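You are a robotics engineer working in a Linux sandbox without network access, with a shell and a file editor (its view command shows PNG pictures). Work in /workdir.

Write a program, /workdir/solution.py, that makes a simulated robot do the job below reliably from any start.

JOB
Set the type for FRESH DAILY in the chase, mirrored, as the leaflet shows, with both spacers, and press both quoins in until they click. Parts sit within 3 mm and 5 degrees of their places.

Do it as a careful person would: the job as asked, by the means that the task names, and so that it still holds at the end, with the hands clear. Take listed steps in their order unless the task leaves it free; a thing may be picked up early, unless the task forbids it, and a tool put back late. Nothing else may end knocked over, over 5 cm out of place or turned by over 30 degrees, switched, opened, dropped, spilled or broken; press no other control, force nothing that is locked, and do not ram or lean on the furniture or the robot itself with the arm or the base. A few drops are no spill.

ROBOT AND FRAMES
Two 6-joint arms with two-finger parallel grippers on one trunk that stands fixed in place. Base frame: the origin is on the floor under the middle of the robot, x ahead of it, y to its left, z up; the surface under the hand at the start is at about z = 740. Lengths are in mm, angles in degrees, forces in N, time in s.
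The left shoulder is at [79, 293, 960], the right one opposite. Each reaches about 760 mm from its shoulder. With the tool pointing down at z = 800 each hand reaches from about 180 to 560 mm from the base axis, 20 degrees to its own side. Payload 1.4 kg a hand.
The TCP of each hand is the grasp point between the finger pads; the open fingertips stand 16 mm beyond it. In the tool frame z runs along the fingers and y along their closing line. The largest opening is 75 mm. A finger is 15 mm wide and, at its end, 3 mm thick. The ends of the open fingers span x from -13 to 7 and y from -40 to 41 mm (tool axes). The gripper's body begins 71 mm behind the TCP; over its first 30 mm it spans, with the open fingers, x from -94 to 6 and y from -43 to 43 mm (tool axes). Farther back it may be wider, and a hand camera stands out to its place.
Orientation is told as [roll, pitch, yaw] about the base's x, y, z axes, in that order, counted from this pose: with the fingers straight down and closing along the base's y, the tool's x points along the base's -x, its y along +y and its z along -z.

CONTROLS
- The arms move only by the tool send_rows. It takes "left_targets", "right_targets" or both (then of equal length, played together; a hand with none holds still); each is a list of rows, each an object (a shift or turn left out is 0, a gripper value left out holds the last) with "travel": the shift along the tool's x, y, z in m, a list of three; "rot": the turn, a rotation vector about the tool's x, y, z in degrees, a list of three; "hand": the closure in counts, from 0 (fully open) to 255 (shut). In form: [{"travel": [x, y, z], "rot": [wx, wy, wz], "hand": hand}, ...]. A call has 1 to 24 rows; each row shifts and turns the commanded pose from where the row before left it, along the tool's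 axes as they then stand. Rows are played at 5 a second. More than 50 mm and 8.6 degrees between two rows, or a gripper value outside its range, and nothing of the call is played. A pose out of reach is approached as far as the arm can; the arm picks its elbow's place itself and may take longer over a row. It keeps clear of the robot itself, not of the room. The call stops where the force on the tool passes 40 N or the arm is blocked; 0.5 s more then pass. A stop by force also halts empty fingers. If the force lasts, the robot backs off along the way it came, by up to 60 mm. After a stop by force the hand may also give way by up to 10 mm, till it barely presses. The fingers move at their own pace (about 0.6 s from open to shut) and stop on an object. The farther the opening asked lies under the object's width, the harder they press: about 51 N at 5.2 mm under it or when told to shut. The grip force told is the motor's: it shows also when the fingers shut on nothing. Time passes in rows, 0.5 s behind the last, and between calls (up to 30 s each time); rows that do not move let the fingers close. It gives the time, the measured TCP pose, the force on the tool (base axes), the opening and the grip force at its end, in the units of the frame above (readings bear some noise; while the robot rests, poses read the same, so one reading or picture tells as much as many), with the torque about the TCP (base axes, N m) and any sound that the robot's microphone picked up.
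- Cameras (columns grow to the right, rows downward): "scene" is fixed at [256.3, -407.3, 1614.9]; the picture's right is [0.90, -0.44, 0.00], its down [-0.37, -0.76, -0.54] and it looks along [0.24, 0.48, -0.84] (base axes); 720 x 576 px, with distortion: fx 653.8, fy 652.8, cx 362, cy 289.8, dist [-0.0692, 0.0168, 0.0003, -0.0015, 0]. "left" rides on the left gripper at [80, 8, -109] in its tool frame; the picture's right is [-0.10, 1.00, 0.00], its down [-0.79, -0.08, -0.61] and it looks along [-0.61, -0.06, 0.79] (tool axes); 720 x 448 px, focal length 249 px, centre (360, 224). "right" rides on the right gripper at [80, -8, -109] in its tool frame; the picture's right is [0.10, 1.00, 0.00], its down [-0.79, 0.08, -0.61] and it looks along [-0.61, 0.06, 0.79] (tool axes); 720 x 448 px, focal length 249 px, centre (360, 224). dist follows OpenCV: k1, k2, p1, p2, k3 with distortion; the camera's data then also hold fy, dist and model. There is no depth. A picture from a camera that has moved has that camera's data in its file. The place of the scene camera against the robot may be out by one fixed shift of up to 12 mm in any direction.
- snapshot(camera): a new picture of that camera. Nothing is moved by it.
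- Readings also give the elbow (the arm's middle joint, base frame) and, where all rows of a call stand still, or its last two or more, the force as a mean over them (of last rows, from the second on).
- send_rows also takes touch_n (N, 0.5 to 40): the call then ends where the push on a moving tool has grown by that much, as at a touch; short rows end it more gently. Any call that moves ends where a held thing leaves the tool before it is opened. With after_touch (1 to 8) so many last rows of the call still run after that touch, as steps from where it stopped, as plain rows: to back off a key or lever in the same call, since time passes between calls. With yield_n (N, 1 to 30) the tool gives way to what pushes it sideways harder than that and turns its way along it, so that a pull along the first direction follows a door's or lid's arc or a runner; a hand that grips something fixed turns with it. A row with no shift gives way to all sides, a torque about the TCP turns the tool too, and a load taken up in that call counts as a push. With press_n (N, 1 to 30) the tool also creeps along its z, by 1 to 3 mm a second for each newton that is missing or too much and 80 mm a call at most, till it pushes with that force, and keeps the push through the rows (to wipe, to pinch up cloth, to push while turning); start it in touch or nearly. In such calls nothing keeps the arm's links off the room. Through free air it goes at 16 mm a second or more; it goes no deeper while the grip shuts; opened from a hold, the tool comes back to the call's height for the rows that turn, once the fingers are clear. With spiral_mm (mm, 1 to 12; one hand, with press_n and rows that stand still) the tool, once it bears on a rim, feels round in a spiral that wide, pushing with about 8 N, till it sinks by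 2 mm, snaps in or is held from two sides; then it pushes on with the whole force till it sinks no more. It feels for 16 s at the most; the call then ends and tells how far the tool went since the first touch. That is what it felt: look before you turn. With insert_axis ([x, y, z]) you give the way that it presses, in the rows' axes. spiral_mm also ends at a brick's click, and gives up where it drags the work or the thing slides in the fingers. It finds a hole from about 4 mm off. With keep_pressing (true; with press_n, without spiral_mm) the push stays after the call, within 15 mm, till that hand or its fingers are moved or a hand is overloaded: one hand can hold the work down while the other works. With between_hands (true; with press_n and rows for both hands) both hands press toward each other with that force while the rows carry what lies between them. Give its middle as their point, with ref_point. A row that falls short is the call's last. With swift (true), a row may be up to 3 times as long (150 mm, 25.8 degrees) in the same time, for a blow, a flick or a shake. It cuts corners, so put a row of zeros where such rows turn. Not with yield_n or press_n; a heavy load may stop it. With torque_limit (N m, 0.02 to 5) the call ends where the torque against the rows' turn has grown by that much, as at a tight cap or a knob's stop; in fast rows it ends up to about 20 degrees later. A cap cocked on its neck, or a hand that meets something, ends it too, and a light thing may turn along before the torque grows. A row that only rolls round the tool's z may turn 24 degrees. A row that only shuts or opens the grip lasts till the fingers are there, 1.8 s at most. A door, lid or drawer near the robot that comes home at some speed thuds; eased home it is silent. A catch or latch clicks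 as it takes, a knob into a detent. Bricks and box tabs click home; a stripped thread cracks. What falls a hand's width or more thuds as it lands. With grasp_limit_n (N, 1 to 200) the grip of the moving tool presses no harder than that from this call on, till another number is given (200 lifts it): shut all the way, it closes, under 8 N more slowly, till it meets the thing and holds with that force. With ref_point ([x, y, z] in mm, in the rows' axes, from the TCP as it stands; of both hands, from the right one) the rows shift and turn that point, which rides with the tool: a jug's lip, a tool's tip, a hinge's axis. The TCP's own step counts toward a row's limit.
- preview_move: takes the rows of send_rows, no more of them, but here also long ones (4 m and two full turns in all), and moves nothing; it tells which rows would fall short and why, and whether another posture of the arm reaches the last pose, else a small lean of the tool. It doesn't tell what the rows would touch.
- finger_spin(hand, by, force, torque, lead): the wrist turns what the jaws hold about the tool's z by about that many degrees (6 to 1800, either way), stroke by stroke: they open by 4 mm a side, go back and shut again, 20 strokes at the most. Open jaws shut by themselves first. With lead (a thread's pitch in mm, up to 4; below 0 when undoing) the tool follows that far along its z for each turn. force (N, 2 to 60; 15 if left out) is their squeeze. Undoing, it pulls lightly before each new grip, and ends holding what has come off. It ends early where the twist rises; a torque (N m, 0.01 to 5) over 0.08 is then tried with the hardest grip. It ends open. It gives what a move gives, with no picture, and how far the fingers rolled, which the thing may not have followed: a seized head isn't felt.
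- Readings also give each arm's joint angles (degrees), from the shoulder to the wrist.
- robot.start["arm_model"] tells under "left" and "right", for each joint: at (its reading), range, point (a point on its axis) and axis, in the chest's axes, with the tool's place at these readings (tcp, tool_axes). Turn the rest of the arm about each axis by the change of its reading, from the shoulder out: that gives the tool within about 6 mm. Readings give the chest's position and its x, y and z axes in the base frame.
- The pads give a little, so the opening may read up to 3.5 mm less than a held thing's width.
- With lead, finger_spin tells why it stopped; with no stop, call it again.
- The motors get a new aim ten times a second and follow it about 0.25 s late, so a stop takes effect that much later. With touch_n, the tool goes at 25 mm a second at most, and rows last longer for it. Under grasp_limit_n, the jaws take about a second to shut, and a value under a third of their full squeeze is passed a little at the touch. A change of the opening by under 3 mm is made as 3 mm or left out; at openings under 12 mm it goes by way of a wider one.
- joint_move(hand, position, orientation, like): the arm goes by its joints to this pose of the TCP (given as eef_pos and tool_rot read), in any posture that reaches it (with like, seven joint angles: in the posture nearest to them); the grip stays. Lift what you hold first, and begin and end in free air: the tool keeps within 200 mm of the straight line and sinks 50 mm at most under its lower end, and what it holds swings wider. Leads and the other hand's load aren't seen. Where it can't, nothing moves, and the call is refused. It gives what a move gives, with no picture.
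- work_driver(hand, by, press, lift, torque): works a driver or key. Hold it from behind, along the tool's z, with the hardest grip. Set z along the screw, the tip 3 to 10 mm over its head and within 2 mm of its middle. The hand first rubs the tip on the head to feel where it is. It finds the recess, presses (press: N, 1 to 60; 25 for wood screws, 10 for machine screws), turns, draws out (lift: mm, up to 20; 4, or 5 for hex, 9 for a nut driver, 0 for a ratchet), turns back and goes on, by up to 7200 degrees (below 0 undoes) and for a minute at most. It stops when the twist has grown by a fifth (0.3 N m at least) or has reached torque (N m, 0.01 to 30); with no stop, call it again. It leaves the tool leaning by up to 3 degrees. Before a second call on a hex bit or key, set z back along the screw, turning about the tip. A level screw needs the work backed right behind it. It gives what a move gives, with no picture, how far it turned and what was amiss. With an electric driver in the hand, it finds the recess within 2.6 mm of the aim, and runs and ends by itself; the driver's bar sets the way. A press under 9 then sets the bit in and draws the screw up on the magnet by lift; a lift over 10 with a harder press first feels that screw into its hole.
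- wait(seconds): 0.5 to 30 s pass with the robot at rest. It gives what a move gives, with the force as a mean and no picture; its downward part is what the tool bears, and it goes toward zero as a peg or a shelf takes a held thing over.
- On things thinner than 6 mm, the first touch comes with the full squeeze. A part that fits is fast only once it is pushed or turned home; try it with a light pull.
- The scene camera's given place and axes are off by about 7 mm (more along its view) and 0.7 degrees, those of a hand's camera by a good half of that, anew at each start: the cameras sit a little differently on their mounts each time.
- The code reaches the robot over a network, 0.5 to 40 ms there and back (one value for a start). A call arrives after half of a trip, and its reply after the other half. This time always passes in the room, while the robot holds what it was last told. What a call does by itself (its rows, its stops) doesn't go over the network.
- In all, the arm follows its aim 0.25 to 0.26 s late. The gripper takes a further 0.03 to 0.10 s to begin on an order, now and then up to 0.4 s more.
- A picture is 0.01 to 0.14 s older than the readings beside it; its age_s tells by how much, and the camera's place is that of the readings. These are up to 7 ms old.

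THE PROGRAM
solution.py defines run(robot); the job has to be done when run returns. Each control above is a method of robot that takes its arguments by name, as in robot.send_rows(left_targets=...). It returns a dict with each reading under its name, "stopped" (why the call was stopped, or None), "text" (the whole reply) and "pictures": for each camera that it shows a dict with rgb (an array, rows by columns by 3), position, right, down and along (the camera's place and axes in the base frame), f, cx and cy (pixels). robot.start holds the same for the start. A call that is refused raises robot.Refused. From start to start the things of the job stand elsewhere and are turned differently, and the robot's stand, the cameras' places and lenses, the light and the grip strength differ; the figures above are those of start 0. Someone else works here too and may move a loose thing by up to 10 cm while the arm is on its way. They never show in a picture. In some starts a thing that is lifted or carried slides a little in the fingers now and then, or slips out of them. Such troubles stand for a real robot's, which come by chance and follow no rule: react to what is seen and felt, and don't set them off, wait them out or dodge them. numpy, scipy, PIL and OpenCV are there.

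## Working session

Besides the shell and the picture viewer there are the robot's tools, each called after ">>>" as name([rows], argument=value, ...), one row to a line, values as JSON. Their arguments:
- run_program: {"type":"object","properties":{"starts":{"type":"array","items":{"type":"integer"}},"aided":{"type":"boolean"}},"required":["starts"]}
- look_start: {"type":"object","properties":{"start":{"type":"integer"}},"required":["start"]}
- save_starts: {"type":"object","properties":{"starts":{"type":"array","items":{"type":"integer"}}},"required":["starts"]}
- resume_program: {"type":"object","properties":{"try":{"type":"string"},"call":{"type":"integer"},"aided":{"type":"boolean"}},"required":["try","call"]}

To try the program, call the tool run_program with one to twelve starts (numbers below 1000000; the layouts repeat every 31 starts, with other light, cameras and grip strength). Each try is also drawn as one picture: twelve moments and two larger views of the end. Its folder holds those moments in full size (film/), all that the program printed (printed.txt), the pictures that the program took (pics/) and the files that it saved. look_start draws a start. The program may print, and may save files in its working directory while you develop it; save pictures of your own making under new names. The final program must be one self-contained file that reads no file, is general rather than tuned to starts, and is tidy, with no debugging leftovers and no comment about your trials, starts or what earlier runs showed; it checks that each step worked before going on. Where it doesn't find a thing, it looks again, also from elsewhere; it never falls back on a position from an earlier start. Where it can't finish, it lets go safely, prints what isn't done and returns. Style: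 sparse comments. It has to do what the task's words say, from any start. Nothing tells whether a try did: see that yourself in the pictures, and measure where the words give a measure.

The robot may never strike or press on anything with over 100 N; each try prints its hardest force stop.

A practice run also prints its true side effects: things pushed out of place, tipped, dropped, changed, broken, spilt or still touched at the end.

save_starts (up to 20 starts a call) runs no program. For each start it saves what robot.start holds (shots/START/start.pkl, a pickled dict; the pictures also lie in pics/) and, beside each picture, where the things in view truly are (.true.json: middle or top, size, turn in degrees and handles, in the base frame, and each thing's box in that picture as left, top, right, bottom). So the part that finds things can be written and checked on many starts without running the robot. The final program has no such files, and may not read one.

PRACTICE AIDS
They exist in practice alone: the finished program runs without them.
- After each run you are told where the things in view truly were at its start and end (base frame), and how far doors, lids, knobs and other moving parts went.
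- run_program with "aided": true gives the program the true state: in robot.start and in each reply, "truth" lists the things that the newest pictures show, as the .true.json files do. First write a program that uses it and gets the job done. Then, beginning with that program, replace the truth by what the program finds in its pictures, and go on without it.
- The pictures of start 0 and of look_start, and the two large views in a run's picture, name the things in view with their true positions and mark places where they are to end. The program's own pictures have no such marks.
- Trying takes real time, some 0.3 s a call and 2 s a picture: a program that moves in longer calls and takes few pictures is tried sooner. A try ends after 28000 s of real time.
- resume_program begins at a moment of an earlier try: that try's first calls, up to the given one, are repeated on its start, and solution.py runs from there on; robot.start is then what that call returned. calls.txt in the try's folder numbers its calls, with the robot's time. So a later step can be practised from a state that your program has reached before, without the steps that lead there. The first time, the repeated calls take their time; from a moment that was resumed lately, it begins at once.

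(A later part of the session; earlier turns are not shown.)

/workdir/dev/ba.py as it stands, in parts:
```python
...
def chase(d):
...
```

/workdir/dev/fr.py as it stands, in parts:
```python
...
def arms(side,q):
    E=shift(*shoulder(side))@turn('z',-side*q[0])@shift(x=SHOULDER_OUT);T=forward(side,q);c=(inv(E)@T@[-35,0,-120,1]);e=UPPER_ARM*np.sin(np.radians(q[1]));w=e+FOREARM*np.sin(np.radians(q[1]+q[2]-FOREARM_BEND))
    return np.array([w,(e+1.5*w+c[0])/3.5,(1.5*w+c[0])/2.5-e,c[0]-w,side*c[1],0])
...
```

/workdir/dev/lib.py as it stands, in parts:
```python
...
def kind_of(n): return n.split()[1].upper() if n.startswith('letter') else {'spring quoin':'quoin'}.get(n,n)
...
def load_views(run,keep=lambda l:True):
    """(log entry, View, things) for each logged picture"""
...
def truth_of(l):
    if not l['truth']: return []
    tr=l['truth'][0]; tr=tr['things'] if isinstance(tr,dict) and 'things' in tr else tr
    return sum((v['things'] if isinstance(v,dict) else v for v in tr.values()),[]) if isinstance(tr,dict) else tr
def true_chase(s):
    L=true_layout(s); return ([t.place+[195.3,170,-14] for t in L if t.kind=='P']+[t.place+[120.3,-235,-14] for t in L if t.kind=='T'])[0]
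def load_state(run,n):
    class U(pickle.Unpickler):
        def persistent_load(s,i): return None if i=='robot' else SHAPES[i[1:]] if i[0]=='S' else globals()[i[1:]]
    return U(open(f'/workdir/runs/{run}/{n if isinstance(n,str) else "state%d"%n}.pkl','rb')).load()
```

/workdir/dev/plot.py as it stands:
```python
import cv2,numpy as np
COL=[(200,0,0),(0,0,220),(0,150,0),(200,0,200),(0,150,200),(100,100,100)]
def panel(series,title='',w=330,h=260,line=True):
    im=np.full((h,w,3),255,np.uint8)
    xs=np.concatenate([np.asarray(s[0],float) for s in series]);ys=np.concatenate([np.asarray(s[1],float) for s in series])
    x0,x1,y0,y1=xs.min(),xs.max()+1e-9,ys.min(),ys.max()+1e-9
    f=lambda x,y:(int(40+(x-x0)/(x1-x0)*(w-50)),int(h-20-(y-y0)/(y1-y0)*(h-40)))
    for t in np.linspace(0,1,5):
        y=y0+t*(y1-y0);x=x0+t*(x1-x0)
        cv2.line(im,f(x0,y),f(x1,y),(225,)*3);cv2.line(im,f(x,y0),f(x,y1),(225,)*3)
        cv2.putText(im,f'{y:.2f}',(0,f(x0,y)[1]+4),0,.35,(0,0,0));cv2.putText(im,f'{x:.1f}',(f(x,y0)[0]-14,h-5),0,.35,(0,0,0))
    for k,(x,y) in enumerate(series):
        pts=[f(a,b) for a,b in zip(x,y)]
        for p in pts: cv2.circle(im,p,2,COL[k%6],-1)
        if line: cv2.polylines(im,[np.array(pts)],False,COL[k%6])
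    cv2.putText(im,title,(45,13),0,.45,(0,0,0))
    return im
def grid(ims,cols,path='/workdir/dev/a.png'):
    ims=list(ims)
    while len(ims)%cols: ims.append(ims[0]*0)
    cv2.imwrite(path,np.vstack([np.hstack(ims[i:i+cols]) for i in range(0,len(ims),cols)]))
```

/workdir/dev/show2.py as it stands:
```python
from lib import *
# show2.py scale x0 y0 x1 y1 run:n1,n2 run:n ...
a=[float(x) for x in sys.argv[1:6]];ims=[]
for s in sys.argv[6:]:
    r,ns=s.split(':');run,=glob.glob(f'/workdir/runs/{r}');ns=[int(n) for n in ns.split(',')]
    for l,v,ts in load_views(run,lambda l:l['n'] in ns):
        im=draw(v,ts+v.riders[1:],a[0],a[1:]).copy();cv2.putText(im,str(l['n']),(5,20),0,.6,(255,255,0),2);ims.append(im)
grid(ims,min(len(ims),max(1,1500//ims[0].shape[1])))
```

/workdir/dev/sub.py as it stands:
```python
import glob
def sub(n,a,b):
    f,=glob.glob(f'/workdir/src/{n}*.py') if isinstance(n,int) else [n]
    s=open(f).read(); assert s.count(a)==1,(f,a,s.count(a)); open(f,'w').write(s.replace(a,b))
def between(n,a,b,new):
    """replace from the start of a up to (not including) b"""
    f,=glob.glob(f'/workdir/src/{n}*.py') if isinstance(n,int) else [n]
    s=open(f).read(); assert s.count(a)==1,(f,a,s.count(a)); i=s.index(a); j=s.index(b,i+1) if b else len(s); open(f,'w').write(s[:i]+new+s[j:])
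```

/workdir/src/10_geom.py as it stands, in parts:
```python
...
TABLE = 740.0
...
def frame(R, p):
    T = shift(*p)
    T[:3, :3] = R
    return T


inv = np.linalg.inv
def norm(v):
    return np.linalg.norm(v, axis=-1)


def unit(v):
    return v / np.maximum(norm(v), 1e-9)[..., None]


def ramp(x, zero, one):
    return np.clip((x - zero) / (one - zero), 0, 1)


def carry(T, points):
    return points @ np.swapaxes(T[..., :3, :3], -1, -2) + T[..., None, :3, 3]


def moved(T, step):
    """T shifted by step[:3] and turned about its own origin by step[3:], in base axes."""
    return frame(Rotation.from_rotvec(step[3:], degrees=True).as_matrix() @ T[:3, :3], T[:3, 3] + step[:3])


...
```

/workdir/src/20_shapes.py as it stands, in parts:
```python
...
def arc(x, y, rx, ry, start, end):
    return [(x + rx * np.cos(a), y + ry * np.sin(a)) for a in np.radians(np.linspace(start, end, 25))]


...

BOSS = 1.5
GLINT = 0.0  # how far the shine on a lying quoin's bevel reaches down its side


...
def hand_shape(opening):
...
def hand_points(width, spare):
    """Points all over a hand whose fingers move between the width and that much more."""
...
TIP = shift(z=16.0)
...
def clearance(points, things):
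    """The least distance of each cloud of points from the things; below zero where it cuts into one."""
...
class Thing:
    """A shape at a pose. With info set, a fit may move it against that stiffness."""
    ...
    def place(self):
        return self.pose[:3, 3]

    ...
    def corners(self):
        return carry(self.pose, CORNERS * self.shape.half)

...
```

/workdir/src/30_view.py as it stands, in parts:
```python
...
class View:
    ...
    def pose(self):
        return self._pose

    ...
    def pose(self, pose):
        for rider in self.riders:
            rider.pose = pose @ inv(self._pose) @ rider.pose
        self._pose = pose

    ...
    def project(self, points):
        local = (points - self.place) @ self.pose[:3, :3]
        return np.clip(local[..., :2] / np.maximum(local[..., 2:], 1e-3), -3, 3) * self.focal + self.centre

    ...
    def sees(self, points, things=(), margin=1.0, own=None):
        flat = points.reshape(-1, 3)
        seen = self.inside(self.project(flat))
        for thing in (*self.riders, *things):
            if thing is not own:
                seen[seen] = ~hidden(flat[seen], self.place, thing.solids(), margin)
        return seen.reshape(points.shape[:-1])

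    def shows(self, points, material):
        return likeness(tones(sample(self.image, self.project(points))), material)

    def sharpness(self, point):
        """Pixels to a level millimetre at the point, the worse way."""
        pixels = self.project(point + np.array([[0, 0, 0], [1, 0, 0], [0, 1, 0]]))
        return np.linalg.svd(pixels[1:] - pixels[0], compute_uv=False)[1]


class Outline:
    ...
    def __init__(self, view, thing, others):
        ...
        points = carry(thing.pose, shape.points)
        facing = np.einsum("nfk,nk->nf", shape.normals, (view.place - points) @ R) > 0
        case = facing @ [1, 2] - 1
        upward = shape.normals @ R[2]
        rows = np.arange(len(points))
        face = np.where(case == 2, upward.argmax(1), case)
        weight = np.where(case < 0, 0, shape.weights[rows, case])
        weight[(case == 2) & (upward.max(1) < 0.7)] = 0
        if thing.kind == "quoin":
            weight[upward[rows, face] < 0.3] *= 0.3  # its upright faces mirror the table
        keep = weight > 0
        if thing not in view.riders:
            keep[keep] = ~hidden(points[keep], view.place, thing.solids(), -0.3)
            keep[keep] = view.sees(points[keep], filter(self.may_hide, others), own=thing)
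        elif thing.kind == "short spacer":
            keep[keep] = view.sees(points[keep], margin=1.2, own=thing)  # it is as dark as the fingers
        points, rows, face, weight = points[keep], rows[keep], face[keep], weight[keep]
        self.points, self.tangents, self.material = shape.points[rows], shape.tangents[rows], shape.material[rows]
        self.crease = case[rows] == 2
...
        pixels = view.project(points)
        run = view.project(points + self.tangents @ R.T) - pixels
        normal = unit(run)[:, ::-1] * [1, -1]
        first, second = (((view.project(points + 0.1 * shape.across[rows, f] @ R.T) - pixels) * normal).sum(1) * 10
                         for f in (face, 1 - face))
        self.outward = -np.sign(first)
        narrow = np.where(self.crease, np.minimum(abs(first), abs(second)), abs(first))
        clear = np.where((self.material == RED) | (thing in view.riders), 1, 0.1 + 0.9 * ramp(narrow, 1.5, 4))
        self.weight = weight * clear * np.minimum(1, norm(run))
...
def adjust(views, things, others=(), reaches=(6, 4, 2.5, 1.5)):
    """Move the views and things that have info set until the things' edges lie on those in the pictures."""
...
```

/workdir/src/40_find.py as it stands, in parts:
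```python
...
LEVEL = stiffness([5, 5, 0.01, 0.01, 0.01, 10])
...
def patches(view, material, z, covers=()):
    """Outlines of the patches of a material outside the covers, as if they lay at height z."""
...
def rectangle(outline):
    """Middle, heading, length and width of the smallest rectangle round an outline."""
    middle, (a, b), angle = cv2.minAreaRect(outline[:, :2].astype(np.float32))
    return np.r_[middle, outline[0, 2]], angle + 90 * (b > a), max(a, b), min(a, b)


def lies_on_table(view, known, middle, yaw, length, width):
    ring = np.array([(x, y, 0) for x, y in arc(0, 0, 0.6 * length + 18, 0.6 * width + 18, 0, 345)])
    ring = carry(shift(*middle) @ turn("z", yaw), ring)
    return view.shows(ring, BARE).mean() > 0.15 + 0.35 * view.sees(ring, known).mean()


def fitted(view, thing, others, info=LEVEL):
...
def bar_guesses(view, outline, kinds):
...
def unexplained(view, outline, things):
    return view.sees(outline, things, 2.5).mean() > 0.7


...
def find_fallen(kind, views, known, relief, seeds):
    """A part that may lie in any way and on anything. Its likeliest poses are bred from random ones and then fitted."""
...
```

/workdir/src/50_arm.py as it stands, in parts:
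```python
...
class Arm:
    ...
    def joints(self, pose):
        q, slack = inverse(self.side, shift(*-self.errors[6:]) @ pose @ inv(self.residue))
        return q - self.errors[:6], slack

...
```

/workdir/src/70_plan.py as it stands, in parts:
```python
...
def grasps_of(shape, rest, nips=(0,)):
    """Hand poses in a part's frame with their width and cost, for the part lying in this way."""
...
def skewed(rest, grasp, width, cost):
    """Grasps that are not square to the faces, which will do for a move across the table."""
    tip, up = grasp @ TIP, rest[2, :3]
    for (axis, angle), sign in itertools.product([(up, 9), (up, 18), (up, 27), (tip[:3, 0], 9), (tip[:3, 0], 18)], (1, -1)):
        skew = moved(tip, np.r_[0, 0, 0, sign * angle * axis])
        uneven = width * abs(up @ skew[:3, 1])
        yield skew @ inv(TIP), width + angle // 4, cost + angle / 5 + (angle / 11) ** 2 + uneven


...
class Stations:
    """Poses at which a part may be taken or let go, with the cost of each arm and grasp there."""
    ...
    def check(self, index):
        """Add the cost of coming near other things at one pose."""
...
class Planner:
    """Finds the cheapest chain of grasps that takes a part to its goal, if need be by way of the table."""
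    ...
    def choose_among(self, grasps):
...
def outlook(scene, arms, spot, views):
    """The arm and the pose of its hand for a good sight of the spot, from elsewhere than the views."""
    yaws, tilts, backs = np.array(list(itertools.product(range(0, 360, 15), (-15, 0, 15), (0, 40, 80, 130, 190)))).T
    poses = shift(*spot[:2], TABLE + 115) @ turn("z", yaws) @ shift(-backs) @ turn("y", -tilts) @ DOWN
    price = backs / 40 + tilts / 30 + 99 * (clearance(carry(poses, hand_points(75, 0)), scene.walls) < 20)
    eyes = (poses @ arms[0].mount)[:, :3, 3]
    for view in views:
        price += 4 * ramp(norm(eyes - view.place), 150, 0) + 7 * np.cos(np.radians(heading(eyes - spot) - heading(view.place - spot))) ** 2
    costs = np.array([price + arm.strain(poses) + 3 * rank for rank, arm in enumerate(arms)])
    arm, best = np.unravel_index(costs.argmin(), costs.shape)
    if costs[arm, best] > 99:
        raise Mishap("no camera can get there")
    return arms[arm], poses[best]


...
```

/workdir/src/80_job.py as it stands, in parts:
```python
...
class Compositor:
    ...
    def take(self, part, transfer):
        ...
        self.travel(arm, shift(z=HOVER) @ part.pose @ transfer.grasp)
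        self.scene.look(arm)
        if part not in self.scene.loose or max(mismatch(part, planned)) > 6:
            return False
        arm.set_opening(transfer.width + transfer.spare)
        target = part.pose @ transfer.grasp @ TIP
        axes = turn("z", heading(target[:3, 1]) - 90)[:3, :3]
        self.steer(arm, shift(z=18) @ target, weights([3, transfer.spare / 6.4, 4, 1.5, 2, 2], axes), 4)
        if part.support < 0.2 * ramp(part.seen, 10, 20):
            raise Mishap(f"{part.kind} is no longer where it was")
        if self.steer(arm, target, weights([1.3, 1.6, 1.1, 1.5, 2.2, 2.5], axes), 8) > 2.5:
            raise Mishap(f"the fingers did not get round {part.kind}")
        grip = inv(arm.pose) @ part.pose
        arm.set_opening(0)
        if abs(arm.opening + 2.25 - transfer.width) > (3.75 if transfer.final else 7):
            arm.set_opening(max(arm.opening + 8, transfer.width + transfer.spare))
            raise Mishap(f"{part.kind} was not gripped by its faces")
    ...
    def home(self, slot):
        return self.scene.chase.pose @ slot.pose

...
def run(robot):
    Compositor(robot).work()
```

View /workdir/dev/a.png

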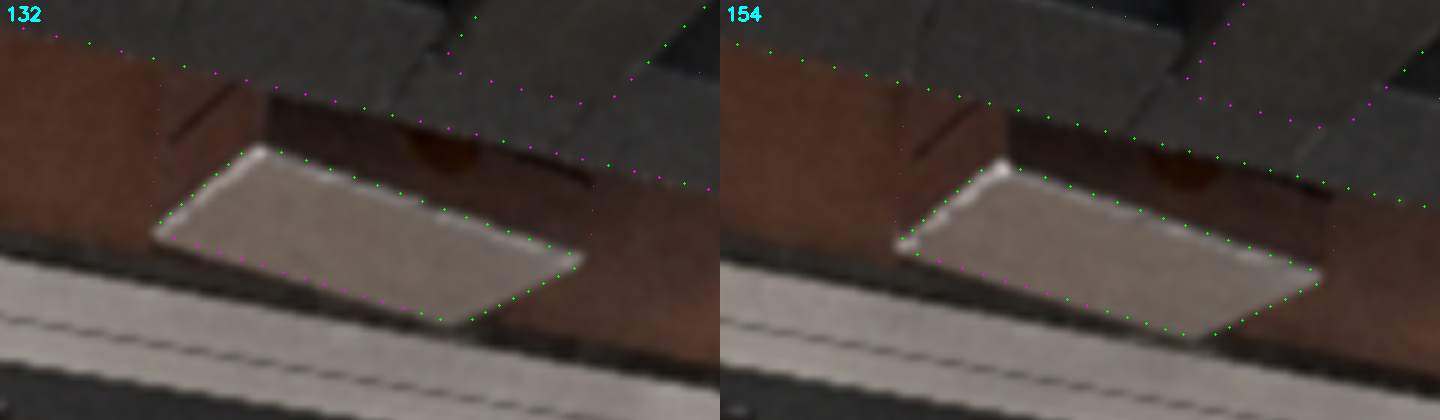

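```bash
cd /workdir && python3 - <<'E'
import sys; sys.path.insert(0,'dev')
from sub import *
sub(30,'''        self.crease = case[rows] == 2
''','''        self.crease = case[rows] == 2
        if thing.kind == "quoin" and R[2, 2] < 0.5:
            self.points = self.points - GLINT * np.outer(self.crease, R[2])
''')
sub(20,'BOSS = 1.5\n','BOSS = 1.5\nGLINT = 1.5  # how far the shine on a lying quoin\'s bevel reaches down its side\n')
E
sed -i 's/adjust(\[v\],\[t\],ts,(2.5,1.5))/adjust([v],[t],ts,(4,2.5,1.5))/; s/t.pose\[2,2\]))/t.pose[2,2],t.support))/; s/r\[2:5\]/r[2:7]/; s/R\[m,2\].mean().round())/R[m,4].mean().round(2))/' dev/tbias2.py; sed -i "s/if 'spacer' in k or/if k!='quoin' or/; s/,('letters',lambda r:r\[1\]!='quoin'))/,)/" dev/tbias2.py
for g in 0.0 1.0 1.5 2.0; do sed -i "s/^GLINT = [0-9.]*/GLINT = $g/" src/20_shapes.py; echo G $g; python3 dev/tbias2.py; done
```

```text
G 0.0
quoin 0 0.4 7 0.29 0.66 0.65
quoin 0.4 0.8 38 -0.97 0.96 0.64
quoin 0.8 1.2 39 -1.71 0.97 0.61
quoin 1.2 1.6 21 -1.81 1.33 0.64
quoin 1.6 2 17 -3.92 1.0 0.7
quoin 2 4 3 -4.44 1.45 0.65
034_start206 [('q', 0.8, -2.6), ('q', 2.0, -4.7), ('q', 2.0, -5.0), ('q', 2.2, -5.9), ('q', 1.9, -5.5), ('q', 2.0, -5.5)]
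029_start144 [('q', 1.5, -2.3), ('q', 1.7, -4.0), ('q', 1.8, -2.9), ('q', 1.6, -3.8), ('q', 1.6, -3.9), ('q', 1.5, -2.4), ('q', 1.8, -3.4), ('q', 1.7, -3.1), ('q', 1.7, -3.1)]
030_start51 [('q', 0.8, -3.0), ('q', 1.8, -4.6), ('q', 1.8, -4.6), ('q', 1.9, -5.7)]
G 1.0
quoin 0 0.4 7 0.33 0.63 0.68
quoin 0.4 0.8 38 -0.53 0.82 0.69
quoin 0.8 1.2 38 -1.0 0.79 0.68
quoin 1.2 1.6 22 -0.97 1.21 0.74
quoin 1.6 2 16 -2.23 0.8 0.79
quoin 2 4 4 -2.84 1.21 0.71
034_start206 [('q', 0.8, -1.7), ('q', 2.0, -2.9), ('q', 2.1, -3.1), ('q', 2.2, -3.7), ('q', 1.9, -3.8), ('q', 2.0, -3.8)]
029_start144 [('q', 1.5, -0.7), ('q', 1.7, -2.4), ('q', 1.8, -1.2), ('q', 1.7, -2.3), ('q', 1.6, -2.1), ('q', 1.5, -0.8), ('q', 1.8, -2.1), ('q', 1.7, -1.6), ('q', 1.7, -1.6)]
030_start51 [('q', 0.8, -2.2), ('q', 1.8, -2.7), ('q', 1.8, -2.8), ('q', 2.0, -3.7)]
G 1.5
quoin 0 0.4 7 0.35 0.62 0.69
quoin 0.4 0.8 38 -0.3 0.77 0.71
quoin 0.8 1.2 39 -0.74 0.89 0.71
quoin 1.2 1.6 21 -0.75 1.21 0.75
quoin 1.6 2 16 -1.65 0.84 0.7
quoin 2 4 4 -2.18 1.46 0.6
034_start206 [('q', 0.8, -1.4), ('q', 2.0, -2.7), ('q', 2.1, -2.8), ('q', 2.2, -2.6), ('q', 1.9, -2.8), ('q', 2.0, -3.6)]
029_start144 [('q', 1.5, -0.3), ('q', 1.7, -2.5), ('q', 1.8, -1.3), ('q', 1.7, -2.5), ('q', 1.6, -1.7), ('q', 1.6, -0.3), ('q', 1.8, -1.2), ('q', 1.7, -0.8), ('q', 1.7, -0.9)]
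030_start51 [('q', 0.8, -1.8), ('q', 1.8, -2.2), ('q', 1.9, -2.2), ('q', 2.0, -2.9)]
G 2.0
quoin 0 0.4 7 0.38 0.6 0.7
quoin 0.4 0.8 38 -0.06 0.75 0.73
quoin 0.8 1.2 39 -0.62 1.03 0.71
quoin 1.2 1.6 21 -0.7 1.19 0.72
quoin 1.6 2 17 -2.54 1.32 0.55
quoin 2 4 3 -2.24 0.86 0.51
034_start206 [('q', 0.8, -1.1), ('q', 2.0, -3.5), ('q', 2.1, -3.2), ('q', 2.2, -2.4), ('q', 1.9, -4.6), ('q', 2.0, -4.7)]
029_start144 [('q', 1.5, 0.2), ('q', 1.7, -3.1), ('q', 1.8, -1.9), ('q', 1.6, -3.1), ('q', 1.6, -1.2), ('q', 1.6, 0.2), ('q', 1.8, -2.4), ('q', 1.7, -1.4), ('q', 1.7, -0.0)]
030_start51 [('q', 0.8, -1.3), ('q', 1.8, -2.0), ('q', 1.9, -1.9), ('q', 2.0, -4.0)]
```

```bash
cd /workdir && python3 - <<'E'
import sys; sys.path.insert(0,'dev')
from sub import *
sub(30,'if thing.kind == "quoin" and R[2, 2] < 0.5:','if thing.kind == "quoin":')
E
cat > dev/tbias3.py <<'E'
import lib
from lib import *
from multiprocessing import Pool
def job(run):
    out=[]; c=true_chase(int(run.split('start')[1]))
    def keep(l): return l['truth'] and l['nforme']>12 and l['things'][0][2]>.6 and l['things'][0][3]>100 and (l['tag']=='look' or l['held'] and l['held'][0]=='quoin' and l['held'][1][2,2]>.9)
    for l,v,ts in load_views(run,keep):
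        for i,t in enumerate(ts+v.riders[1:]):
            if t.kind!='quoin' or t.pose[2,2]<.9 or norm(t.place-ts[0].place)>200 or v.sharpness(t.place)<.5 or i<len(ts) and (l['tag']!='look' or not v.sees(t.corners()).all()): continue
            T=t.pose; res=[]
            tr=[np.array(x['centre'])-c for x in truth_of(l) if kind_of(x['name'])=='quoin']
            if not tr: continue
            for lib.GLINT in (0,1.4):
                t.pose=T; t.info=LEVEL; adjust([v],[t],ts,(4,2.5,1.5))
                p=carry(inv(ts[0].pose),t.place)[0]; eye=carry(inv(ts[0].pose),v.place)[0]
                e=min((p-x for x in tr),key=norm); d=unit((p-eye)[:2]); cot=norm((p-eye)[:2])/(eye-p)[2]
                res+=[e[:2]@d+e[2]*cot,t.support]
            if norm(e)<8 and res[1]>.35: out.append(('held' if i>=len(ts) else 'placed' if i<l['nforme'] else 'loose',cot,*res,(p-e)[2]))
    return out
runs=[r for r in sorted(glob.glob('runs/0[23]*')) if r>='runs/029' and os.path.exists(r+'/log.pkl') and '031' not in r]
with Pool(2) as p: rows=sum(p.map(job,runs),[])
for name in ('loose','held','placed'):
    R=np.array([r[1:] for r in rows if r[0]==name])
    for a,b in ((0,.4),(.4,.8),(.8,1.2),(1.2,1.6),(1.6,4)):
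        m=(R[:,0]>a)&(R[:,0]<=b)
        if m.any(): print(name,a,b,m.sum(),R[m,1:5].mean(0).round(2),R[m][:,[1,3]].std(0).round(2),np.percentile(R[m,5],[5,25,50]))
E
python3 dev/tbias3.py
```

```text
loose 0 0.4 14 [0.  0.7 0.  0.7] [0.53 0.53] [12. 12. 12.]
loose 0.4 0.8 1 [0.4  0.76 1.06 0.6 ] [0. 0.] [12. 12. 12.]
loose 0.8 1.2 1 [1.35 0.89 2.64 0.79] [0. 0.] [20. 20. 20.]
loose 1.6 4 2 [1.1  0.72 2.36 0.55] [0.18 0.45] [12. 12. 12.]
held 0 0.4 108 [0.61 0.65 0.69 0.62] [0.58 0.58] [13. 19. 26.]
held 0.4 0.8 52 [0.52 0.63 1.05 0.53] [0.46 0.5 ] [21. 25. 31.]
held 0.8 1.2 104 [0.98 0.65 1.77 0.59] [0.55 0.7 ] [20.  22.  29.5]
held 1.2 1.6 180 [1.11 0.63 2.27 0.57] [1.01 1.31] [20. 21. 24.]
held 1.6 4 84 [0.75 0.65 2.25 0.59] [1.2  1.46] [21. 21. 26.]
placed 0 0.4 9 [0.85 0.85 1.11 0.78] [0.25 0.33] [20. 20. 20.]
placed 0.4 0.8 16 [0.81 0.9  1.34 0.79] [0.24 0.48] [20. 20. 20.]
placed 0.8 1.2 38 [0.76 0.9  1.33 0.82] [0.41 0.68] [20. 20. 20.]
placed 1.2 1.6 26 [0.78 0.89 2.02 0.8 ] [0.34 0.62] [20. 20. 20.]
```

```bash
cd /workdir && python3 - <<'E'
import sys; sys.path.insert(0,'dev')
from sub import *
sub(30,'''        if thing.kind == "quoin":
            self.points''','''        if thing.kind == "quoin" and abs(R[2, 2]) < 0.5:
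            self.points''')
E
sed -i "s/^GLINT = [0-9.]*/GLINT = 1.4/" src/20_shapes.py; grep -n GLINT src/*.py; sed -n '/^# Sections of a finger/,/^class Thing/p' src/20_shapes.py; sed -n '/^def clearance/,/^$/p' src/*.py
cat > dev/t206.py <<'E'
import lib
from lib import *
lib.TILTS=(34,38,41,44,46,48,54)
c=load_state('034_start206',129); sc=c.scene
part=max((t for t in sc.loose if t.kind=='quoin'),key=lambda t:t.place[0])
part.pose=frame(part.pose[:3,:3],carry(sc.chase.pose,np.array([89,-52,9.]))[0])
p=Planner(sc,c.arms,part,c.home(c.slots[2])); rest=p.rests[0]
base=list(grasps_of(part.shape,rest)); G=[(0,g) for g in base]
for g in base: G+=[((9,9,18,18,27,27,-9,-9,-18,-18)[i],s) for i,s in enumerate(skewed(rest,*g))]
p.choose_among([g for _,g in G]); st=Stations(p,[(0,part.pose,0,14)]); c0=st.costs.copy(); st.check(0)
A=np.array([a for a,_ in G])
for a in (0,9,18,27,-9):
  for k in (0,1):
    tot=np.where(A==a,c0[k,0]+p.prices[k],np.inf)
    for i in np.argsort(tot)[:7]:
        if np.isfinite(tot[i]):
            T=part.pose@p.grasps[i]; L=hand_points(p.widths[i],14); P=carry(T,L); cl=clearance(P[:,None],p.obstacles); tips=L[:,2]>-10
            print(a,c.arms[k].name[0],'tilt',round(np.degrees(np.arctan2(-T[2,0],-T[2,2]))),'tip',((T@TIP)[:3,3]-part.place).round(),'pr %.1f str %.1f chk %.1f'%(p.prices[k,i],c0[k,0,i],st.costs[k,0,i]),'slack %.0f'%c.arms[k].joints(T)[1],'tips %.1f'%cl[tips].min(),L[tips][cl[tips].argmin()].round(),'rest %.1f'%cl[~tips].min(),L[~tips][cl[~tips].argmin()].round())
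E
python3 dev/t206.py
```

```text
src/20_shapes.py:114:GLINT = 1.4  # how far the shine on a lying quoin's bevel reaches down its side
src/30_view.py:146:            self.points = self.points - GLINT * np.outer(self.crease, R[2])
# Sections of a finger in tool axes: z, x of its front and back, y of its pad and outside from the opening.
FINGER = np.array([[16, 5.5, -5.4, 0, 2.7], [4, 5.5, -16.5, 0, 4.9], [-6, 5.6, -25.4, 0.5, 6.5],
                   [-13, 6.2, -31.4, 0.9, 7.6], [-29, 6, -45.6, 1.8, 14.7], [-44, 6, -60.2, 3, 21],
                   [-58, 6, -78, 3.5, 27]])


def hand_shape(opening):
    shape = Shape()
    shape.add_solid(planes_of((-94, -48, -190), (7, 48, -58)))
    for side in (1, -1):
        z, front, back, pad, outside = FINGER.T
        pad, outside = side * (opening / 2 + pad), side * (opening / 2 + outside)
        rails = [np.c_[front, pad, z], np.c_[front, outside, z], np.c_[back, outside, z], np.c_[back, pad, z]]
        for i in range(len(FINGER) - 1):
            ring = np.array([rail[i] for rail in rails])
            runs = np.array([rail[i + 1] for rail in rails]) - ring
            sides = np.roll(ring, -1, 0) - ring
            normals = unit(side * np.cross(runs, sides))
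            shape.add_solid(np.vstack([np.c_[normals, -(normals * ring).sum(1)], (0, 0, 1, -z[i]), (0, 0, -1, z[i + 1])]))
            for k in (1, 3)[:5 - i]:
                shape.add_edge(ring[k], ring[k] + runs[k], normals[[k - 1, k]], (-sides[k - 1], sides[k]), DARK, (1, 1, 0))
            if i == 0:
                for k in (0, 3):
                    shape.add_edge(ring[k], ring[k] + sides[k], (normals[k], UP), (runs[k], -normals[k]), DARK, (1, 0, 0))
    return shape


@functools.cache
def hand_points(width, spare):
    """Points all over a hand whose fingers move between the width and that much more."""
    points = []
    for z in (16, 14, 12, 9, 6, 2, -3, -9, -16, -25, -35, -46, -58):
        front, back, pad, outside = (np.interp(-z, -FINGER[:, 0], column) for column in FINGER.T[1:])
        for x, y in itertools.product(np.linspace(front, back, 3 if z > 10 else 5), (pad, outside + spare / 2)):
            points += [(x, width / 2 + y, z), (x, -width / 2 - y, z)]
    return np.vstack([points, HAND_BODY, HAND_TIPS])


TIP = shift(z=16.0)
CAMERA_BOX = np.array(list(itertools.product((-14, 14), (-22, 0, 22), (3, -26)))) @ turn("y", -37.6)[:3, :3].T + (80, 0, -109)
HAND_TIPS = np.vstack([CAMERA_BOX, CORNERS * (45, 45, 60) + (-44, 0, -170), [(-94, 43, -71), (-94, -43, -71)]])
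HAND_BODY = np.array(list(itertools.product((-94, 7), range(-48, 49, 16), (-71, -100))))
PLATE_EDGE = np.array([146.0, 861.0])  # x and z of the front edge of the plate that carries the arms


def plate_gap(poses):
    """How much nearer to its own plate the robot would let the hand come."""
    gaps = []
    for points, margin in ((CAMERA_BOX, 1), (HAND_BODY[abs(HAND_BODY[:, 1]) % 48 == 0], 30)):
        beyond = carry(poses, points)[..., ::2] - PLATE_EDGE
        gaps.append((norm(np.maximum(beyond, 0)) + np.minimum(beyond.max(-1), 0)).min(-1) - margin)
    return np.minimum(*gaps)


def clearance(points, things):
    """The least distance of each cloud of points from the things; below zero where it cuts into one."""
    least = np.full(points.shape[:-2], 99.0)
    flat = points.reshape(-1, 3).astype(np.float32)
    for thing in things:
        local = carry(inv(thing.pose).astype(np.float32), flat)
        near = np.flatnonzero((abs(local) < thing.shape.half + 30).all(1))
        for planes in thing.shape.solids:
            gaps = (planes[:, :3] @ local[near].T + planes[:, 3:]).max(0)
            np.minimum.at(least.reshape(-1), near // points.shape[-2], gaps)
    return least


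class Thing:
def clearance(points, things):
    """The least distance of each cloud of points from the things; below zero where it cuts into one."""
    least = np.full(points.shape[:-2], 99.0)
    flat = points.reshape(-1, 3).astype(np.float32)
    for thing in things:
        local = carry(inv(thing.pose).astype(np.float32), flat)
        near = np.flatnonzero((abs(local) < thing.shape.half + 30).all(1))
        for planes in thing.shape.solids:
            gaps = (planes[:, :3] @ local[near].T + planes[:, 3:]).max(0)
            np.minimum.at(least.reshape(-1), near // points.shape[-2], gaps)
    return least

9 r tilt 48 tip [-1.  0.  1.] pr 5.9 str 12.9 chk inf slack 14 tips 4.4 [  6. -34.  -9.] rest 2.0 [ 89. -22. -98.]
9 r tilt 48 tip [ 2. -0.  6.] pr 6.1 str 14.1 chk inf slack 11 tips 8.7 [  6. -33.  -3.] rest 4.1 [ 89.   0. -98.]
9 r tilt 48 tip [ 3. -0.  1.] pr 5.1 str 16.2 chk inf slack 10 tips 5.2 [  6. -34.  -9.] rest 2.0 [ 89. -22. -98.]
9 r tilt 46 tip [-1.  0.  1.] pr 5.7 str 18.4 chk inf slack 7 tips 5.0 [  6. -34.  -9.] rest 4.0 [ 89.   0. -98.]
9 r tilt 48 tip [ 7. -1.  1.] pr 5.9 str 19.6 chk inf slack 7 tips 9.3 [  6. -34.  -9.] rest 2.0 [ 89. -22. -98.]
18 r tilt 48 tip [-1.  0.  1.] pr 9.7 str 5.4 chk inf slack 21 tips 4.4 [ 6. 22. -9.] rest 2.0 [ 89. -22. -98.]
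18 r tilt 48 tip [ 2. -0.  6.] pr 9.9 str 6.6 chk inf slack 19 tips 7.5 [ 6. 34. -3.] rest 4.1 [ 89.  22. -98.]
18 r tilt 48 tip [ 3. -0.  1.] pr 8.9 str 8.6 chk inf slack 18 tips 4.4 [ 6. 35. -9.] rest 2.0 [ 89. -22. -98.]
18 r tilt 46 tip [-1.  0.  1.] pr 9.5 str 10.8 chk inf slack 14 tips 4.7 [ 6. 34. -3.] rest 4.6 [ 89.   0. -98.]
18 r tilt 48 tip [ 7. -1.  1.] pr 9.7 str 11.9 chk inf slack 14 tips 8.2 [ 6. 35. -9.] rest 1.4 [ 89.  22. -98.]
18 r tilt 46 tip [ 3. -0.  1.] pr 8.6 str 14.2 chk inf slack 11 tips 5.0 [ 6. 35. -9.] rest 4.0 [ 89.  22. -98.]
18 r tilt 46 tip [ 2. -0.  6.] pr 9.6 str 13.3 chk 13.7 slack 12 tips 7.7 [ 6. 34. -3.] rest 9.0 [ 89.   0. -98.]
27 r tilt 48 tip [-1.  0.  1.] pr 14.9 str 2.6 chk inf slack 25 tips 0.6 [ 6. 35. -3.] rest 2.0 [ 89.   0. -98.]
27 r tilt 48 tip [ 2. -0.  6.] pr 15.0 str 2.9 chk 5.0 slack 23 tips 5.6 [ 6. 35. -3.] rest 6.4 [ 89.  22. -98.]
27 r tilt 48 tip [ 3. -0.  1.] pr 14.0 str 5.0 chk inf slack 22 tips 3.8 [ 6. 35. -3.] rest 2.0 [ 89.   0. -98.]
27 r tilt 46 tip [-1.  0.  1.] pr 14.7 str 7.1 chk inf slack 18 tips 1.1 [ 6. 35. -3.] rest 5.6 [ 89.  22. -98.]
27 r tilt 48 tip [ 7. -1.  1.] pr 14.9 str 8.3 chk inf slack 18 tips 4.4 [ 6. 36. -9.] rest 2.0 [ 89.   0. -98.]
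27 r tilt 46 tip [ 3. -0.  1.] pr 13.8 str 10.5 chk 12.5 slack 15 tips 3.8 [ 6. 35. -3.] rest 6.5 [ 89.  22. -98.]
27 r tilt 46 tip [ 2. -0.  6.] pr 14.8 str 9.6 chk 10.0 slack 16 tips 6.1 [ 6. 22. -3.] rest 9.0 [ 89.  22. -98.]
-9 r tilt 48 tip [-1.  0.  1.] pr 9.9 str 6.2 chk inf slack 21 tips 0.6 [  6. -34.  -9.] rest -1.2 [ 89. -22. -98.]
-9 r tilt 48 tip [ 2. -0.  6.] pr 10.0 str 7.1 chk inf slack 19 tips 5.6 [  6. -34.  -9.] rest 3.2 [ 89. -22. -98.]
-9 r tilt 48 tip [ 3. -0.  1.] pr 9.0 str 9.3 chk inf slack 18 tips 3.8 [  6. -34.  -9.] rest -1.2 [ 89. -22. -98.]
-9 r tilt 46 tip [-1.  0.  1.] pr 9.8 str 10.5 chk inf slack 16 tips 1.1 [  6. -34.  -9.] rest 3.6 [ 89. -22. -98.]
-9 r tilt 46 tip [ 2. -0.  6.] pr 10.0 str 12.3 chk 15.1 slack 13 tips 6.1 [  6. -34.  -9.] rest 5.7 [ 89. -22. -98.]
-9 r tilt 48 tip [ 7. -1.  1.] pr 9.9 str 12.6 chk inf slack 15 tips 7.9 [  6. -34.  -9.] rest -0.6 [ 89. -22. -98.]
-9 r tilt 46 tip [ 3. -0.  1.] pr 9.0 str 13.8 chk inf slack 12 tips 3.8 [  6. -34.  -9.] rest 1.9 [ 89. -22. -98.]
```

```bash
cd /workdir && python3 - <<'E'
import sys; sys.path.insert(0,'dev')
from sub import *
sub(70,'''    tip, up = grasp @ TIP, rest[2, :3]
''','''    tip, up = grasp @ TIP, rest[2, :3]
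    ahead = tip[:3, 2] - (up @ tip[:3, 2]) * up
''')
sub(70,'skew = moved(tip, np.r_[0, 0, 0, sign * angle * axis])','skew = moved(tip, angle * np.r_[ahead / 6, sign * axis])')
sub(80,'if part.support < 0.2 * ramp(part.seen, 10, 20):','if part.support < 0.2 * ramp(part.seen, 10, 20) and not part.failures:')
E
cat > dev/t206b.py <<'E'
from lib import *
for l,v,ts in load_views('runs/034_start206',lambda l:l['tag']=='look' and 170<l['n']<260):
    q=carry(ts[0].pose,np.array([102.7,-37,16.]))[0]; known=ts[:l['nforme']]
    if not v.sees(q[None]).all(): continue
    print(l['n'],'sharp %.2f'%v.sharpness(q),'px',v.project(q).round(),'bright %.2f'%v.shows(q[None],BRIGHT)[0],'elev',round(np.degrees(np.arcsin(unit(v.place-q)[2]))))
    for o in patches(v,BRIGHT,TABLE+15):
        box=rectangle(o)
        if norm(box[0]-q)<40: print('  ',np.round(box[1:]),unexplained(v,o,known),lies_on_table(v,known,*box),[(round(fitted(v,g,known).score,2),g.pose[2,:3].round()) for g in bar_guesses(v,o,('quoin',))])
a,_=load_state('034_start206','fallen181'); r=find_fallen(*a); print(r and (r.place,r.support),q)
E
python3 dev/t206b.py; sed -n '/^def tones/,/^class Outline/p' src/30_view.py
```

```text
172 sharp 0.58 px [386. 146.] bright 0.65 elev 23
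175 sharp 0.34 px [362. 257.] bright 0.65 elev 29
178 sharp 0.34 px [351. 256.] bright 0.90 elev 29
181 sharp 0.34 px [361. 257.] bright 0.52 elev 29
184 sharp 0.78 px [667. 106.] bright 0.97 elev 23
198 sharp 0.26 px [651. 172.] bright 0.89 elev 12
210 sharp 0.29 px [660. 173.] bright 1.00 elev 13
250 sharp 0.46 px [360. 167.] bright 0.51 elev 24
None [675.95 -50.28 756.  ]
def tones(colour):
    """Redness, warmth and brightness of colours that are balanced on the table."""
    r, g, b = np.moveaxis(np.log(np.maximum(colour, 0) + 3), -1, 0)
    return r - 2 * g + b, r - b, g - np.log(63)


def likeness(tone, material):
    red, warm, light = tone
    if material == BARE:
        return ramp(abs(red - 0.25), 0.26, 0.12) * ramp(warm, 0.3, 0.5)
    if material == WOOD:
        return ramp(red, 0.22, -0.02) * ramp(warm, 0.2, 0.6)
    if material == RED:
        return ramp(red, 0.1, 0.7)
    if material == DARK:
        return ramp(red + warm, 0.85, 0.25) * ramp(light, 0.9, -0.1)
    if material == BRASS:
        return ramp(warm - red, 0, 0.33) * ramp(red + warm, 0.75, 0.35) * ramp(light, -1, 0.4)
    return ramp(light, -0.3, 0.8) * ramp(red + warm, 0.7, 0.25)


def colour_balance(rgb):
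    colour = cv2.blur(rgb.astype(np.float32), (3, 3))[::3, ::3].reshape(-1, 3)
    red, warm, _ = tones(colour)
    table = colour[(warm > 0.4) & (red > 0) & (red < 0.5)]
    return TABLE_COLOUR / np.median(table, 0) if len(table) > 500 else np.ones(3, np.float32)


def sample(image, pixels):
    grid = np.ascontiguousarray(pixels, np.float32).reshape(len(pixels), -1, 2)
    values = cv2.remap(image, grid, None, cv2.INTER_LINEAR, borderMode=cv2.BORDER_REPLICATE)
    return values.reshape(pixels.shape[:-1] + image.shape[2:])


def hidden(points, eye, solids, margin):
    """Which points lie behind or within the margin of the convex solids, seen from the eye."""
    result = np.zeros(len(points), bool)
    for planes in solids:
        at_eye = planes[:, :3] @ eye + planes[:, 3] - margin
        at_points = planes[:, :3] @ points.T + planes[:, 3:] - margin
        near = np.flatnonzero((at_points[at_eye > 0] < 0).all(0))
        if len(near):
            a, b = at_points[:, near], at_eye[:, None]
            crossing = a / (a - b + 1e-9)
            result[near] |= np.where(a > 0, crossing, 0).max(0) < np.where(b > 0, crossing, 1).min(0)
    return result


class View:
    """A hand camera's picture and pose, and what rides with that hand."""

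    def __init__(self, picture, balance=None):
        own = colour_balance(picture["rgb"])
        if balance is None:
            balance = own
        elif own[1] < 1.7 * balance[1]:  # any darker, and it was the table's mirror image
            balance = balance * own[1] / balance[1]
        self.image = cv2.GaussianBlur(picture["rgb"] * balance.astype(np.float32), (0, 0), 0.6)
        axes = np.array([picture["right"], picture["down"], picture["along"]]).T
        self._pose = frame(Rotation.from_matrix(axes).as_matrix(), picture["position"])
        self.focal = picture["f"]
        self.centre = np.array([picture["cx"], picture["cy"]]) - 0.5
        self.riders = []
        self.info = None

    @property
    def pose(self):
        return self._pose

    @pose.setter
    def pose(self, pose):
        for rider in self.riders:
            rider.pose = pose @ inv(self._pose) @ rider.pose
        self._pose = pose

    @property
    def place(self):
        return self.pose[:3, 3]

    def materials(self):
        tone = tones(self.image)
        return np.array([likeness(tone, material) for material in MATERIALS], np.float32)

    def project(self, points):
        local = (points - self.place) @ self.pose[:3, :3]
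        return np.clip(local[..., :2] / np.maximum(local[..., 2:], 1e-3), -3, 3) * self.focal + self.centre

    def ground(self, pixels, z):
        """The points at height z that these pixels show."""
        rays = (pixels - self.centre) / self.focal @ self.pose[:3, :2].T + self.pose[:3, 2]
        return self.place + rays * (z - self.place[2]) / np.minimum(rays[..., 2:], -0.05)

    def inside(self, pixels, border=3):
        return ((pixels > border) & (pixels < np.array(self.image.shape[1::-1]) - 1 - border)).all(-1)

    def sees(self, points, things=(), margin=1.0, own=None):
        flat = points.reshape(-1, 3)
        seen = self.inside(self.project(flat))
        for thing in (*self.riders, *things):
            if thing is not own:
                seen[seen] = ~hidden(flat[seen], self.place, thing.solids(), margin)
        return seen.reshape(points.shape[:-1])

    def shows(self, points, material):
        return likeness(tones(sample(self.image, self.project(points))), material)

    def sharpness(self, point):
        """Pixels to a level millimetre at the point, the worse way."""
        pixels = self.project(point + np.array([[0, 0, 0], [1, 0, 0], [0, 1, 0]]))
        return np.linalg.svd(pixels[1:] - pixels[0], compute_uv=False)[1]


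class Outline:
```

```bash
cd /workdir && python3 - <<'E'
import sys; sys.path.insert(0,'dev')
from sub import *
sub(70,'''(-15, 0, 15), (0, 40, 80, 130, 190)))).T
''','''(-15, 0, 15, 40), (0, 40, 80, 130, 190)))).T
    backs += 50 * (tilts > 15)
''')
E
cat > dev/toutlook.py <<'E'
from lib import *
import types
c=load_state('034_start206',172); sc=c.scene
v0=next(load_views('runs/034_start206',lambda l:l['n']==172))[1]
import copy
for spot in ([660,-68,749],sc.chase.place,sc.placed[0].place,[700,-250,750],[690,240,750],[540,0,750],[440,0,750]):
    views=[]; spot=np.array(spot,float); arms=c.arms[::-1]
    for i in range(3):
        arm,T=outlook(sc,arms,spot,views); arms=sorted(arms,key=lambda a:a is not arm)
        v=copy.copy(v0); v.riders=[]; v.pose=T@arm.mount; v.riders=[Thing('hand',T,hand_shape(75))]; views.append(v)
        ring=np.array([(x,y,750) for x,y in arc(*spot[:2],50,50,0,345)])
        print(spot.round(),arm.name[0],T[:3,3].round(),'tilt',round(np.degrees(np.arctan2(-T[2,0],-T[2,2]))),'sharp %.2f'%v.sharpness(spot),'sees',v.sees(ring).mean().round(2),'wall',clearance(carry(T,hand_points(75,0)),sc.walls).round(),arm.joints(T)[0].round())
E
python3 dev/toutlook.py; python3 dev/show2.py 2 100 0 620 330 034_start210:230 >/dev/null 2>&1; cp dev/a.png dev/b.png; grep -c snapshot runs/034_start210/calls.txt; awk '/snapshot/{n++; if($1>=226&&$1<=240) print n,$0}' runs/034_start210/calls.txt; ls runs/034_start210/pics | tail -40 | head; cat dev/pm.py
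```

```text
[660. -68. 749.] r [573. -91. 855.] tilt 40 sharp 0.55 sees 1.0 wall 99.0 [22. 47. 73. 21. 97.  5.]
[660. -68. 749.] r [ 595. -181.  855.] tilt 40 sharp 0.41 sees 1.0 wall 99.0 [  6.  55.  58.  42.  60. -47.]
[660. -68. 749.] l [568.  24. 855.] tilt 40 sharp 0.43 sees 1.0 wall 99.0 [ 27.  52.  63.  24.  80. -15.]
[571. -19. 740.] r [528. -44. 855.] tilt 40 sharp 0.82 sees 1.0 wall 99.0 [27. 43. 82. 17. 90. -3.]
[571. -19. 740.] l [546.  24. 855.] tilt 40 sharp 0.85 sees 1.0 wall 99.0 [ 26.  50.  66.  27.  71. -28.]
[571. -19. 740.] l [523.  -6. 855.] tilt 40 sharp 0.85 sees 1.0 wall 99.0 [ 37.  46.  74.  19. 105.  16.]
[573. -73. 754.] r [530. -98. 855.] tilt 40 sharp 0.76 sees 1.0 wall 99.0 [21. 38. 90. 14. 86. -8.]
[573. -73. 754.] l [538. -38. 855.] tilt 40 sharp 0.79 sees 1.0 wall 99.0 [34. 53. 62. 23. 85. -9.]
[573. -73. 754.] l [539.  52. 855.] tilt 40 sharp 0.42 sees 1.0 wall 99.0 [ 22.  52.  62.  38.  61. -47.]
[ 700. -250.  750.] r [ 650. -250.  855.] tilt 40 sharp 0.77 sees 1.0 wall 99.0 [ 5. 57. 56. 29. 95.  3.]
[ 700. -250.  750.] r [ 608. -342.  855.] tilt 40 sharp 0.41 sees 1.0 wall 99.0 [-11.  54.  59.  42.  59. -48.]
[ 700. -250.  750.] r [ 587. -185.  855.] tilt 40 sharp 0.41 sees 1.0 wall 99.0 [ 17.  52.  64.  38. 120.  39.]
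[690. 240. 750.] l [640. 240. 855.] tilt 40 sharp 0.81 sees 1.0 wall 99.0 [ 8. 53. 61. 23. 97.  5.]
[690. 240. 750.] l [598. 332. 855.] tilt 40 sharp 0.43 sees 1.0 wall 99.0 [ -8.  53.  60.  39.  61. -47.]
[690. 240. 750.] l [612. 195. 855.] tilt 40 sharp 0.57 sees 1.0 wall 99.0 [ 17.  55.  57.  35. 120.  38.]
[540.   0. 750.] r [497. -25. 855.] tilt 40 sharp 0.78 sees 1.0 wall 99.0 [31. 39. 88. 14. 93. -0.]
[540.   0. 750.] l [515.  43. 855.] tilt 40 sharp 0.81 sees 1.0 wall 99.0 [ 25.  42.  81.  20.  70. -29.]
[540.   0. 750.] l [463.  21. 855.] tilt 15 sharp 0.69 sees 1.0 wall 99.0 [35. 53. 55. 55. 97. 19.]
[440.   0. 750.] r [440.   0. 855.] tilt -15 sharp 1.06 sees 1.0 wall 99.0 [ 27.  52.  62.  64.  76. 102.]
[440.   0. 750.] r [405. -20. 855.] tilt 15 sharp 0.87 sees 1.0 wall 99.0 [37. 43. 73. 51. 93.  6.]
[440.   0. 750.] r [440.   0. 855.] tilt -15 sharp 1.06 sees 1.0 wall 99.0 [  45.   53.   61.   65.  105. -105.]
93
80 226 262.8 s snapshot
81 228 264.0 s snapshot
82 230 265.2 s snapshot
83 232 266.4 s snapshot
84 236 269.9 s snapshot
85 238 272.4 s snapshot
86 240 274.2 s snapshot
242_left.json
242_left.png
244_left.json
244_left.png
249_left.json
249_left.png
251_left.json
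251_left.png
253_left.json
253_left.png
import cv2,glob,sys,numpy as np
run,ns=sys.argv[1],[int(a) for a in sys.argv[2].split(',')]
ims=[]
for n in ns:
    f=glob.glob(f'runs/{run}/pics/{n:03d}_*.png')[0]
    im=cv2.imread(f); im=cv2.resize(im,(576,358)); cv2.putText(im,f.split('/')[-1],(5,20),0,0.7,(0,255,255),2); ims.append(im)
while len(ims)%3: ims.append(ims[0]*0)
cv2.imwrite('dev/a.png',np.vstack([np.hstack(ims[i:i+3]) for i in range(0,len(ims),3)]))
```

```bash
cd /workdir && wc -l solution.py src/*.py && diff -r bak/033 src; cat dev/build.sh
```

```text
  2145 solution.py
   131 src/10_geom.py
   248 src/20_shapes.py
   233 src/30_view.py
   269 src/40_find.py
   192 src/50_arm.py
   267 src/60_scene.py
   211 src/70_plan.py
   591 src/80_job.py
  4287 total
diff -r bak/033/20_shapes.py src/20_shapes.py
113a114
> GLINT = 1.4  # how far the shine on a lying quoin's bevel reaches down its side
diff -r bak/033/30_view.py src/30_view.py
144a145,146
>         if thing.kind == "quoin" and abs(R[2, 2]) < 0.5:
>             self.points = self.points - GLINT * np.outer(self.crease, R[2])
diff -r bak/033/70_plan.py src/70_plan.py
34a35
>     ahead = tip[:3, 2] - (up @ tip[:3, 2]) * up
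36c37
<         skew = moved(tip, np.r_[0, 0, 0, sign * angle * axis])
---
>         skew = moved(tip, angle * np.r_[ahead / 6, sign * axis])
180c181,182
<     yaws, tilts, backs = np.array(list(itertools.product(range(0, 360, 15), (-15, 0, 15), (0, 40, 80, 130, 190)))).T
---
>     yaws, tilts, backs = np.array(list(itertools.product(range(0, 360, 15), (-15, 0, 15, 40), (0, 40, 80, 130, 190)))).T
>     backs += 50 * (tilts > 15)
diff -r bak/033/80_job.py src/80_job.py
230c230
<         if part.support < 0.2 * ramp(part.seen, 10, 20):
---
>         if part.support < 0.2 * ramp(part.seen, 10, 20) and not part.failures:
#!/bin/bash
# usage: build.sh [maxcalls] [extra.py]   (no args: final program)
cd /workdir
python3 - "$@" <<'P'
import glob,sys
s='\n\n'.join(open(f).read().strip('\n')+'\n' for f in sorted(glob.glob('src/*.py')))
if sys.argv[1:]:
    s+=f'\n_MAXCALLS = {sys.argv[1]}\n'+open('dev/hook.py').read()+''.join(open(f).read() if f.endswith('.py') else '\n_RESUME=(%r,%s)\n'%tuple(f.split(':')) for f in sys.argv[2:])
open('solution.py','w').write(s);compile(s,'s','exec');print(s.count('\n'),'lines')
P
```

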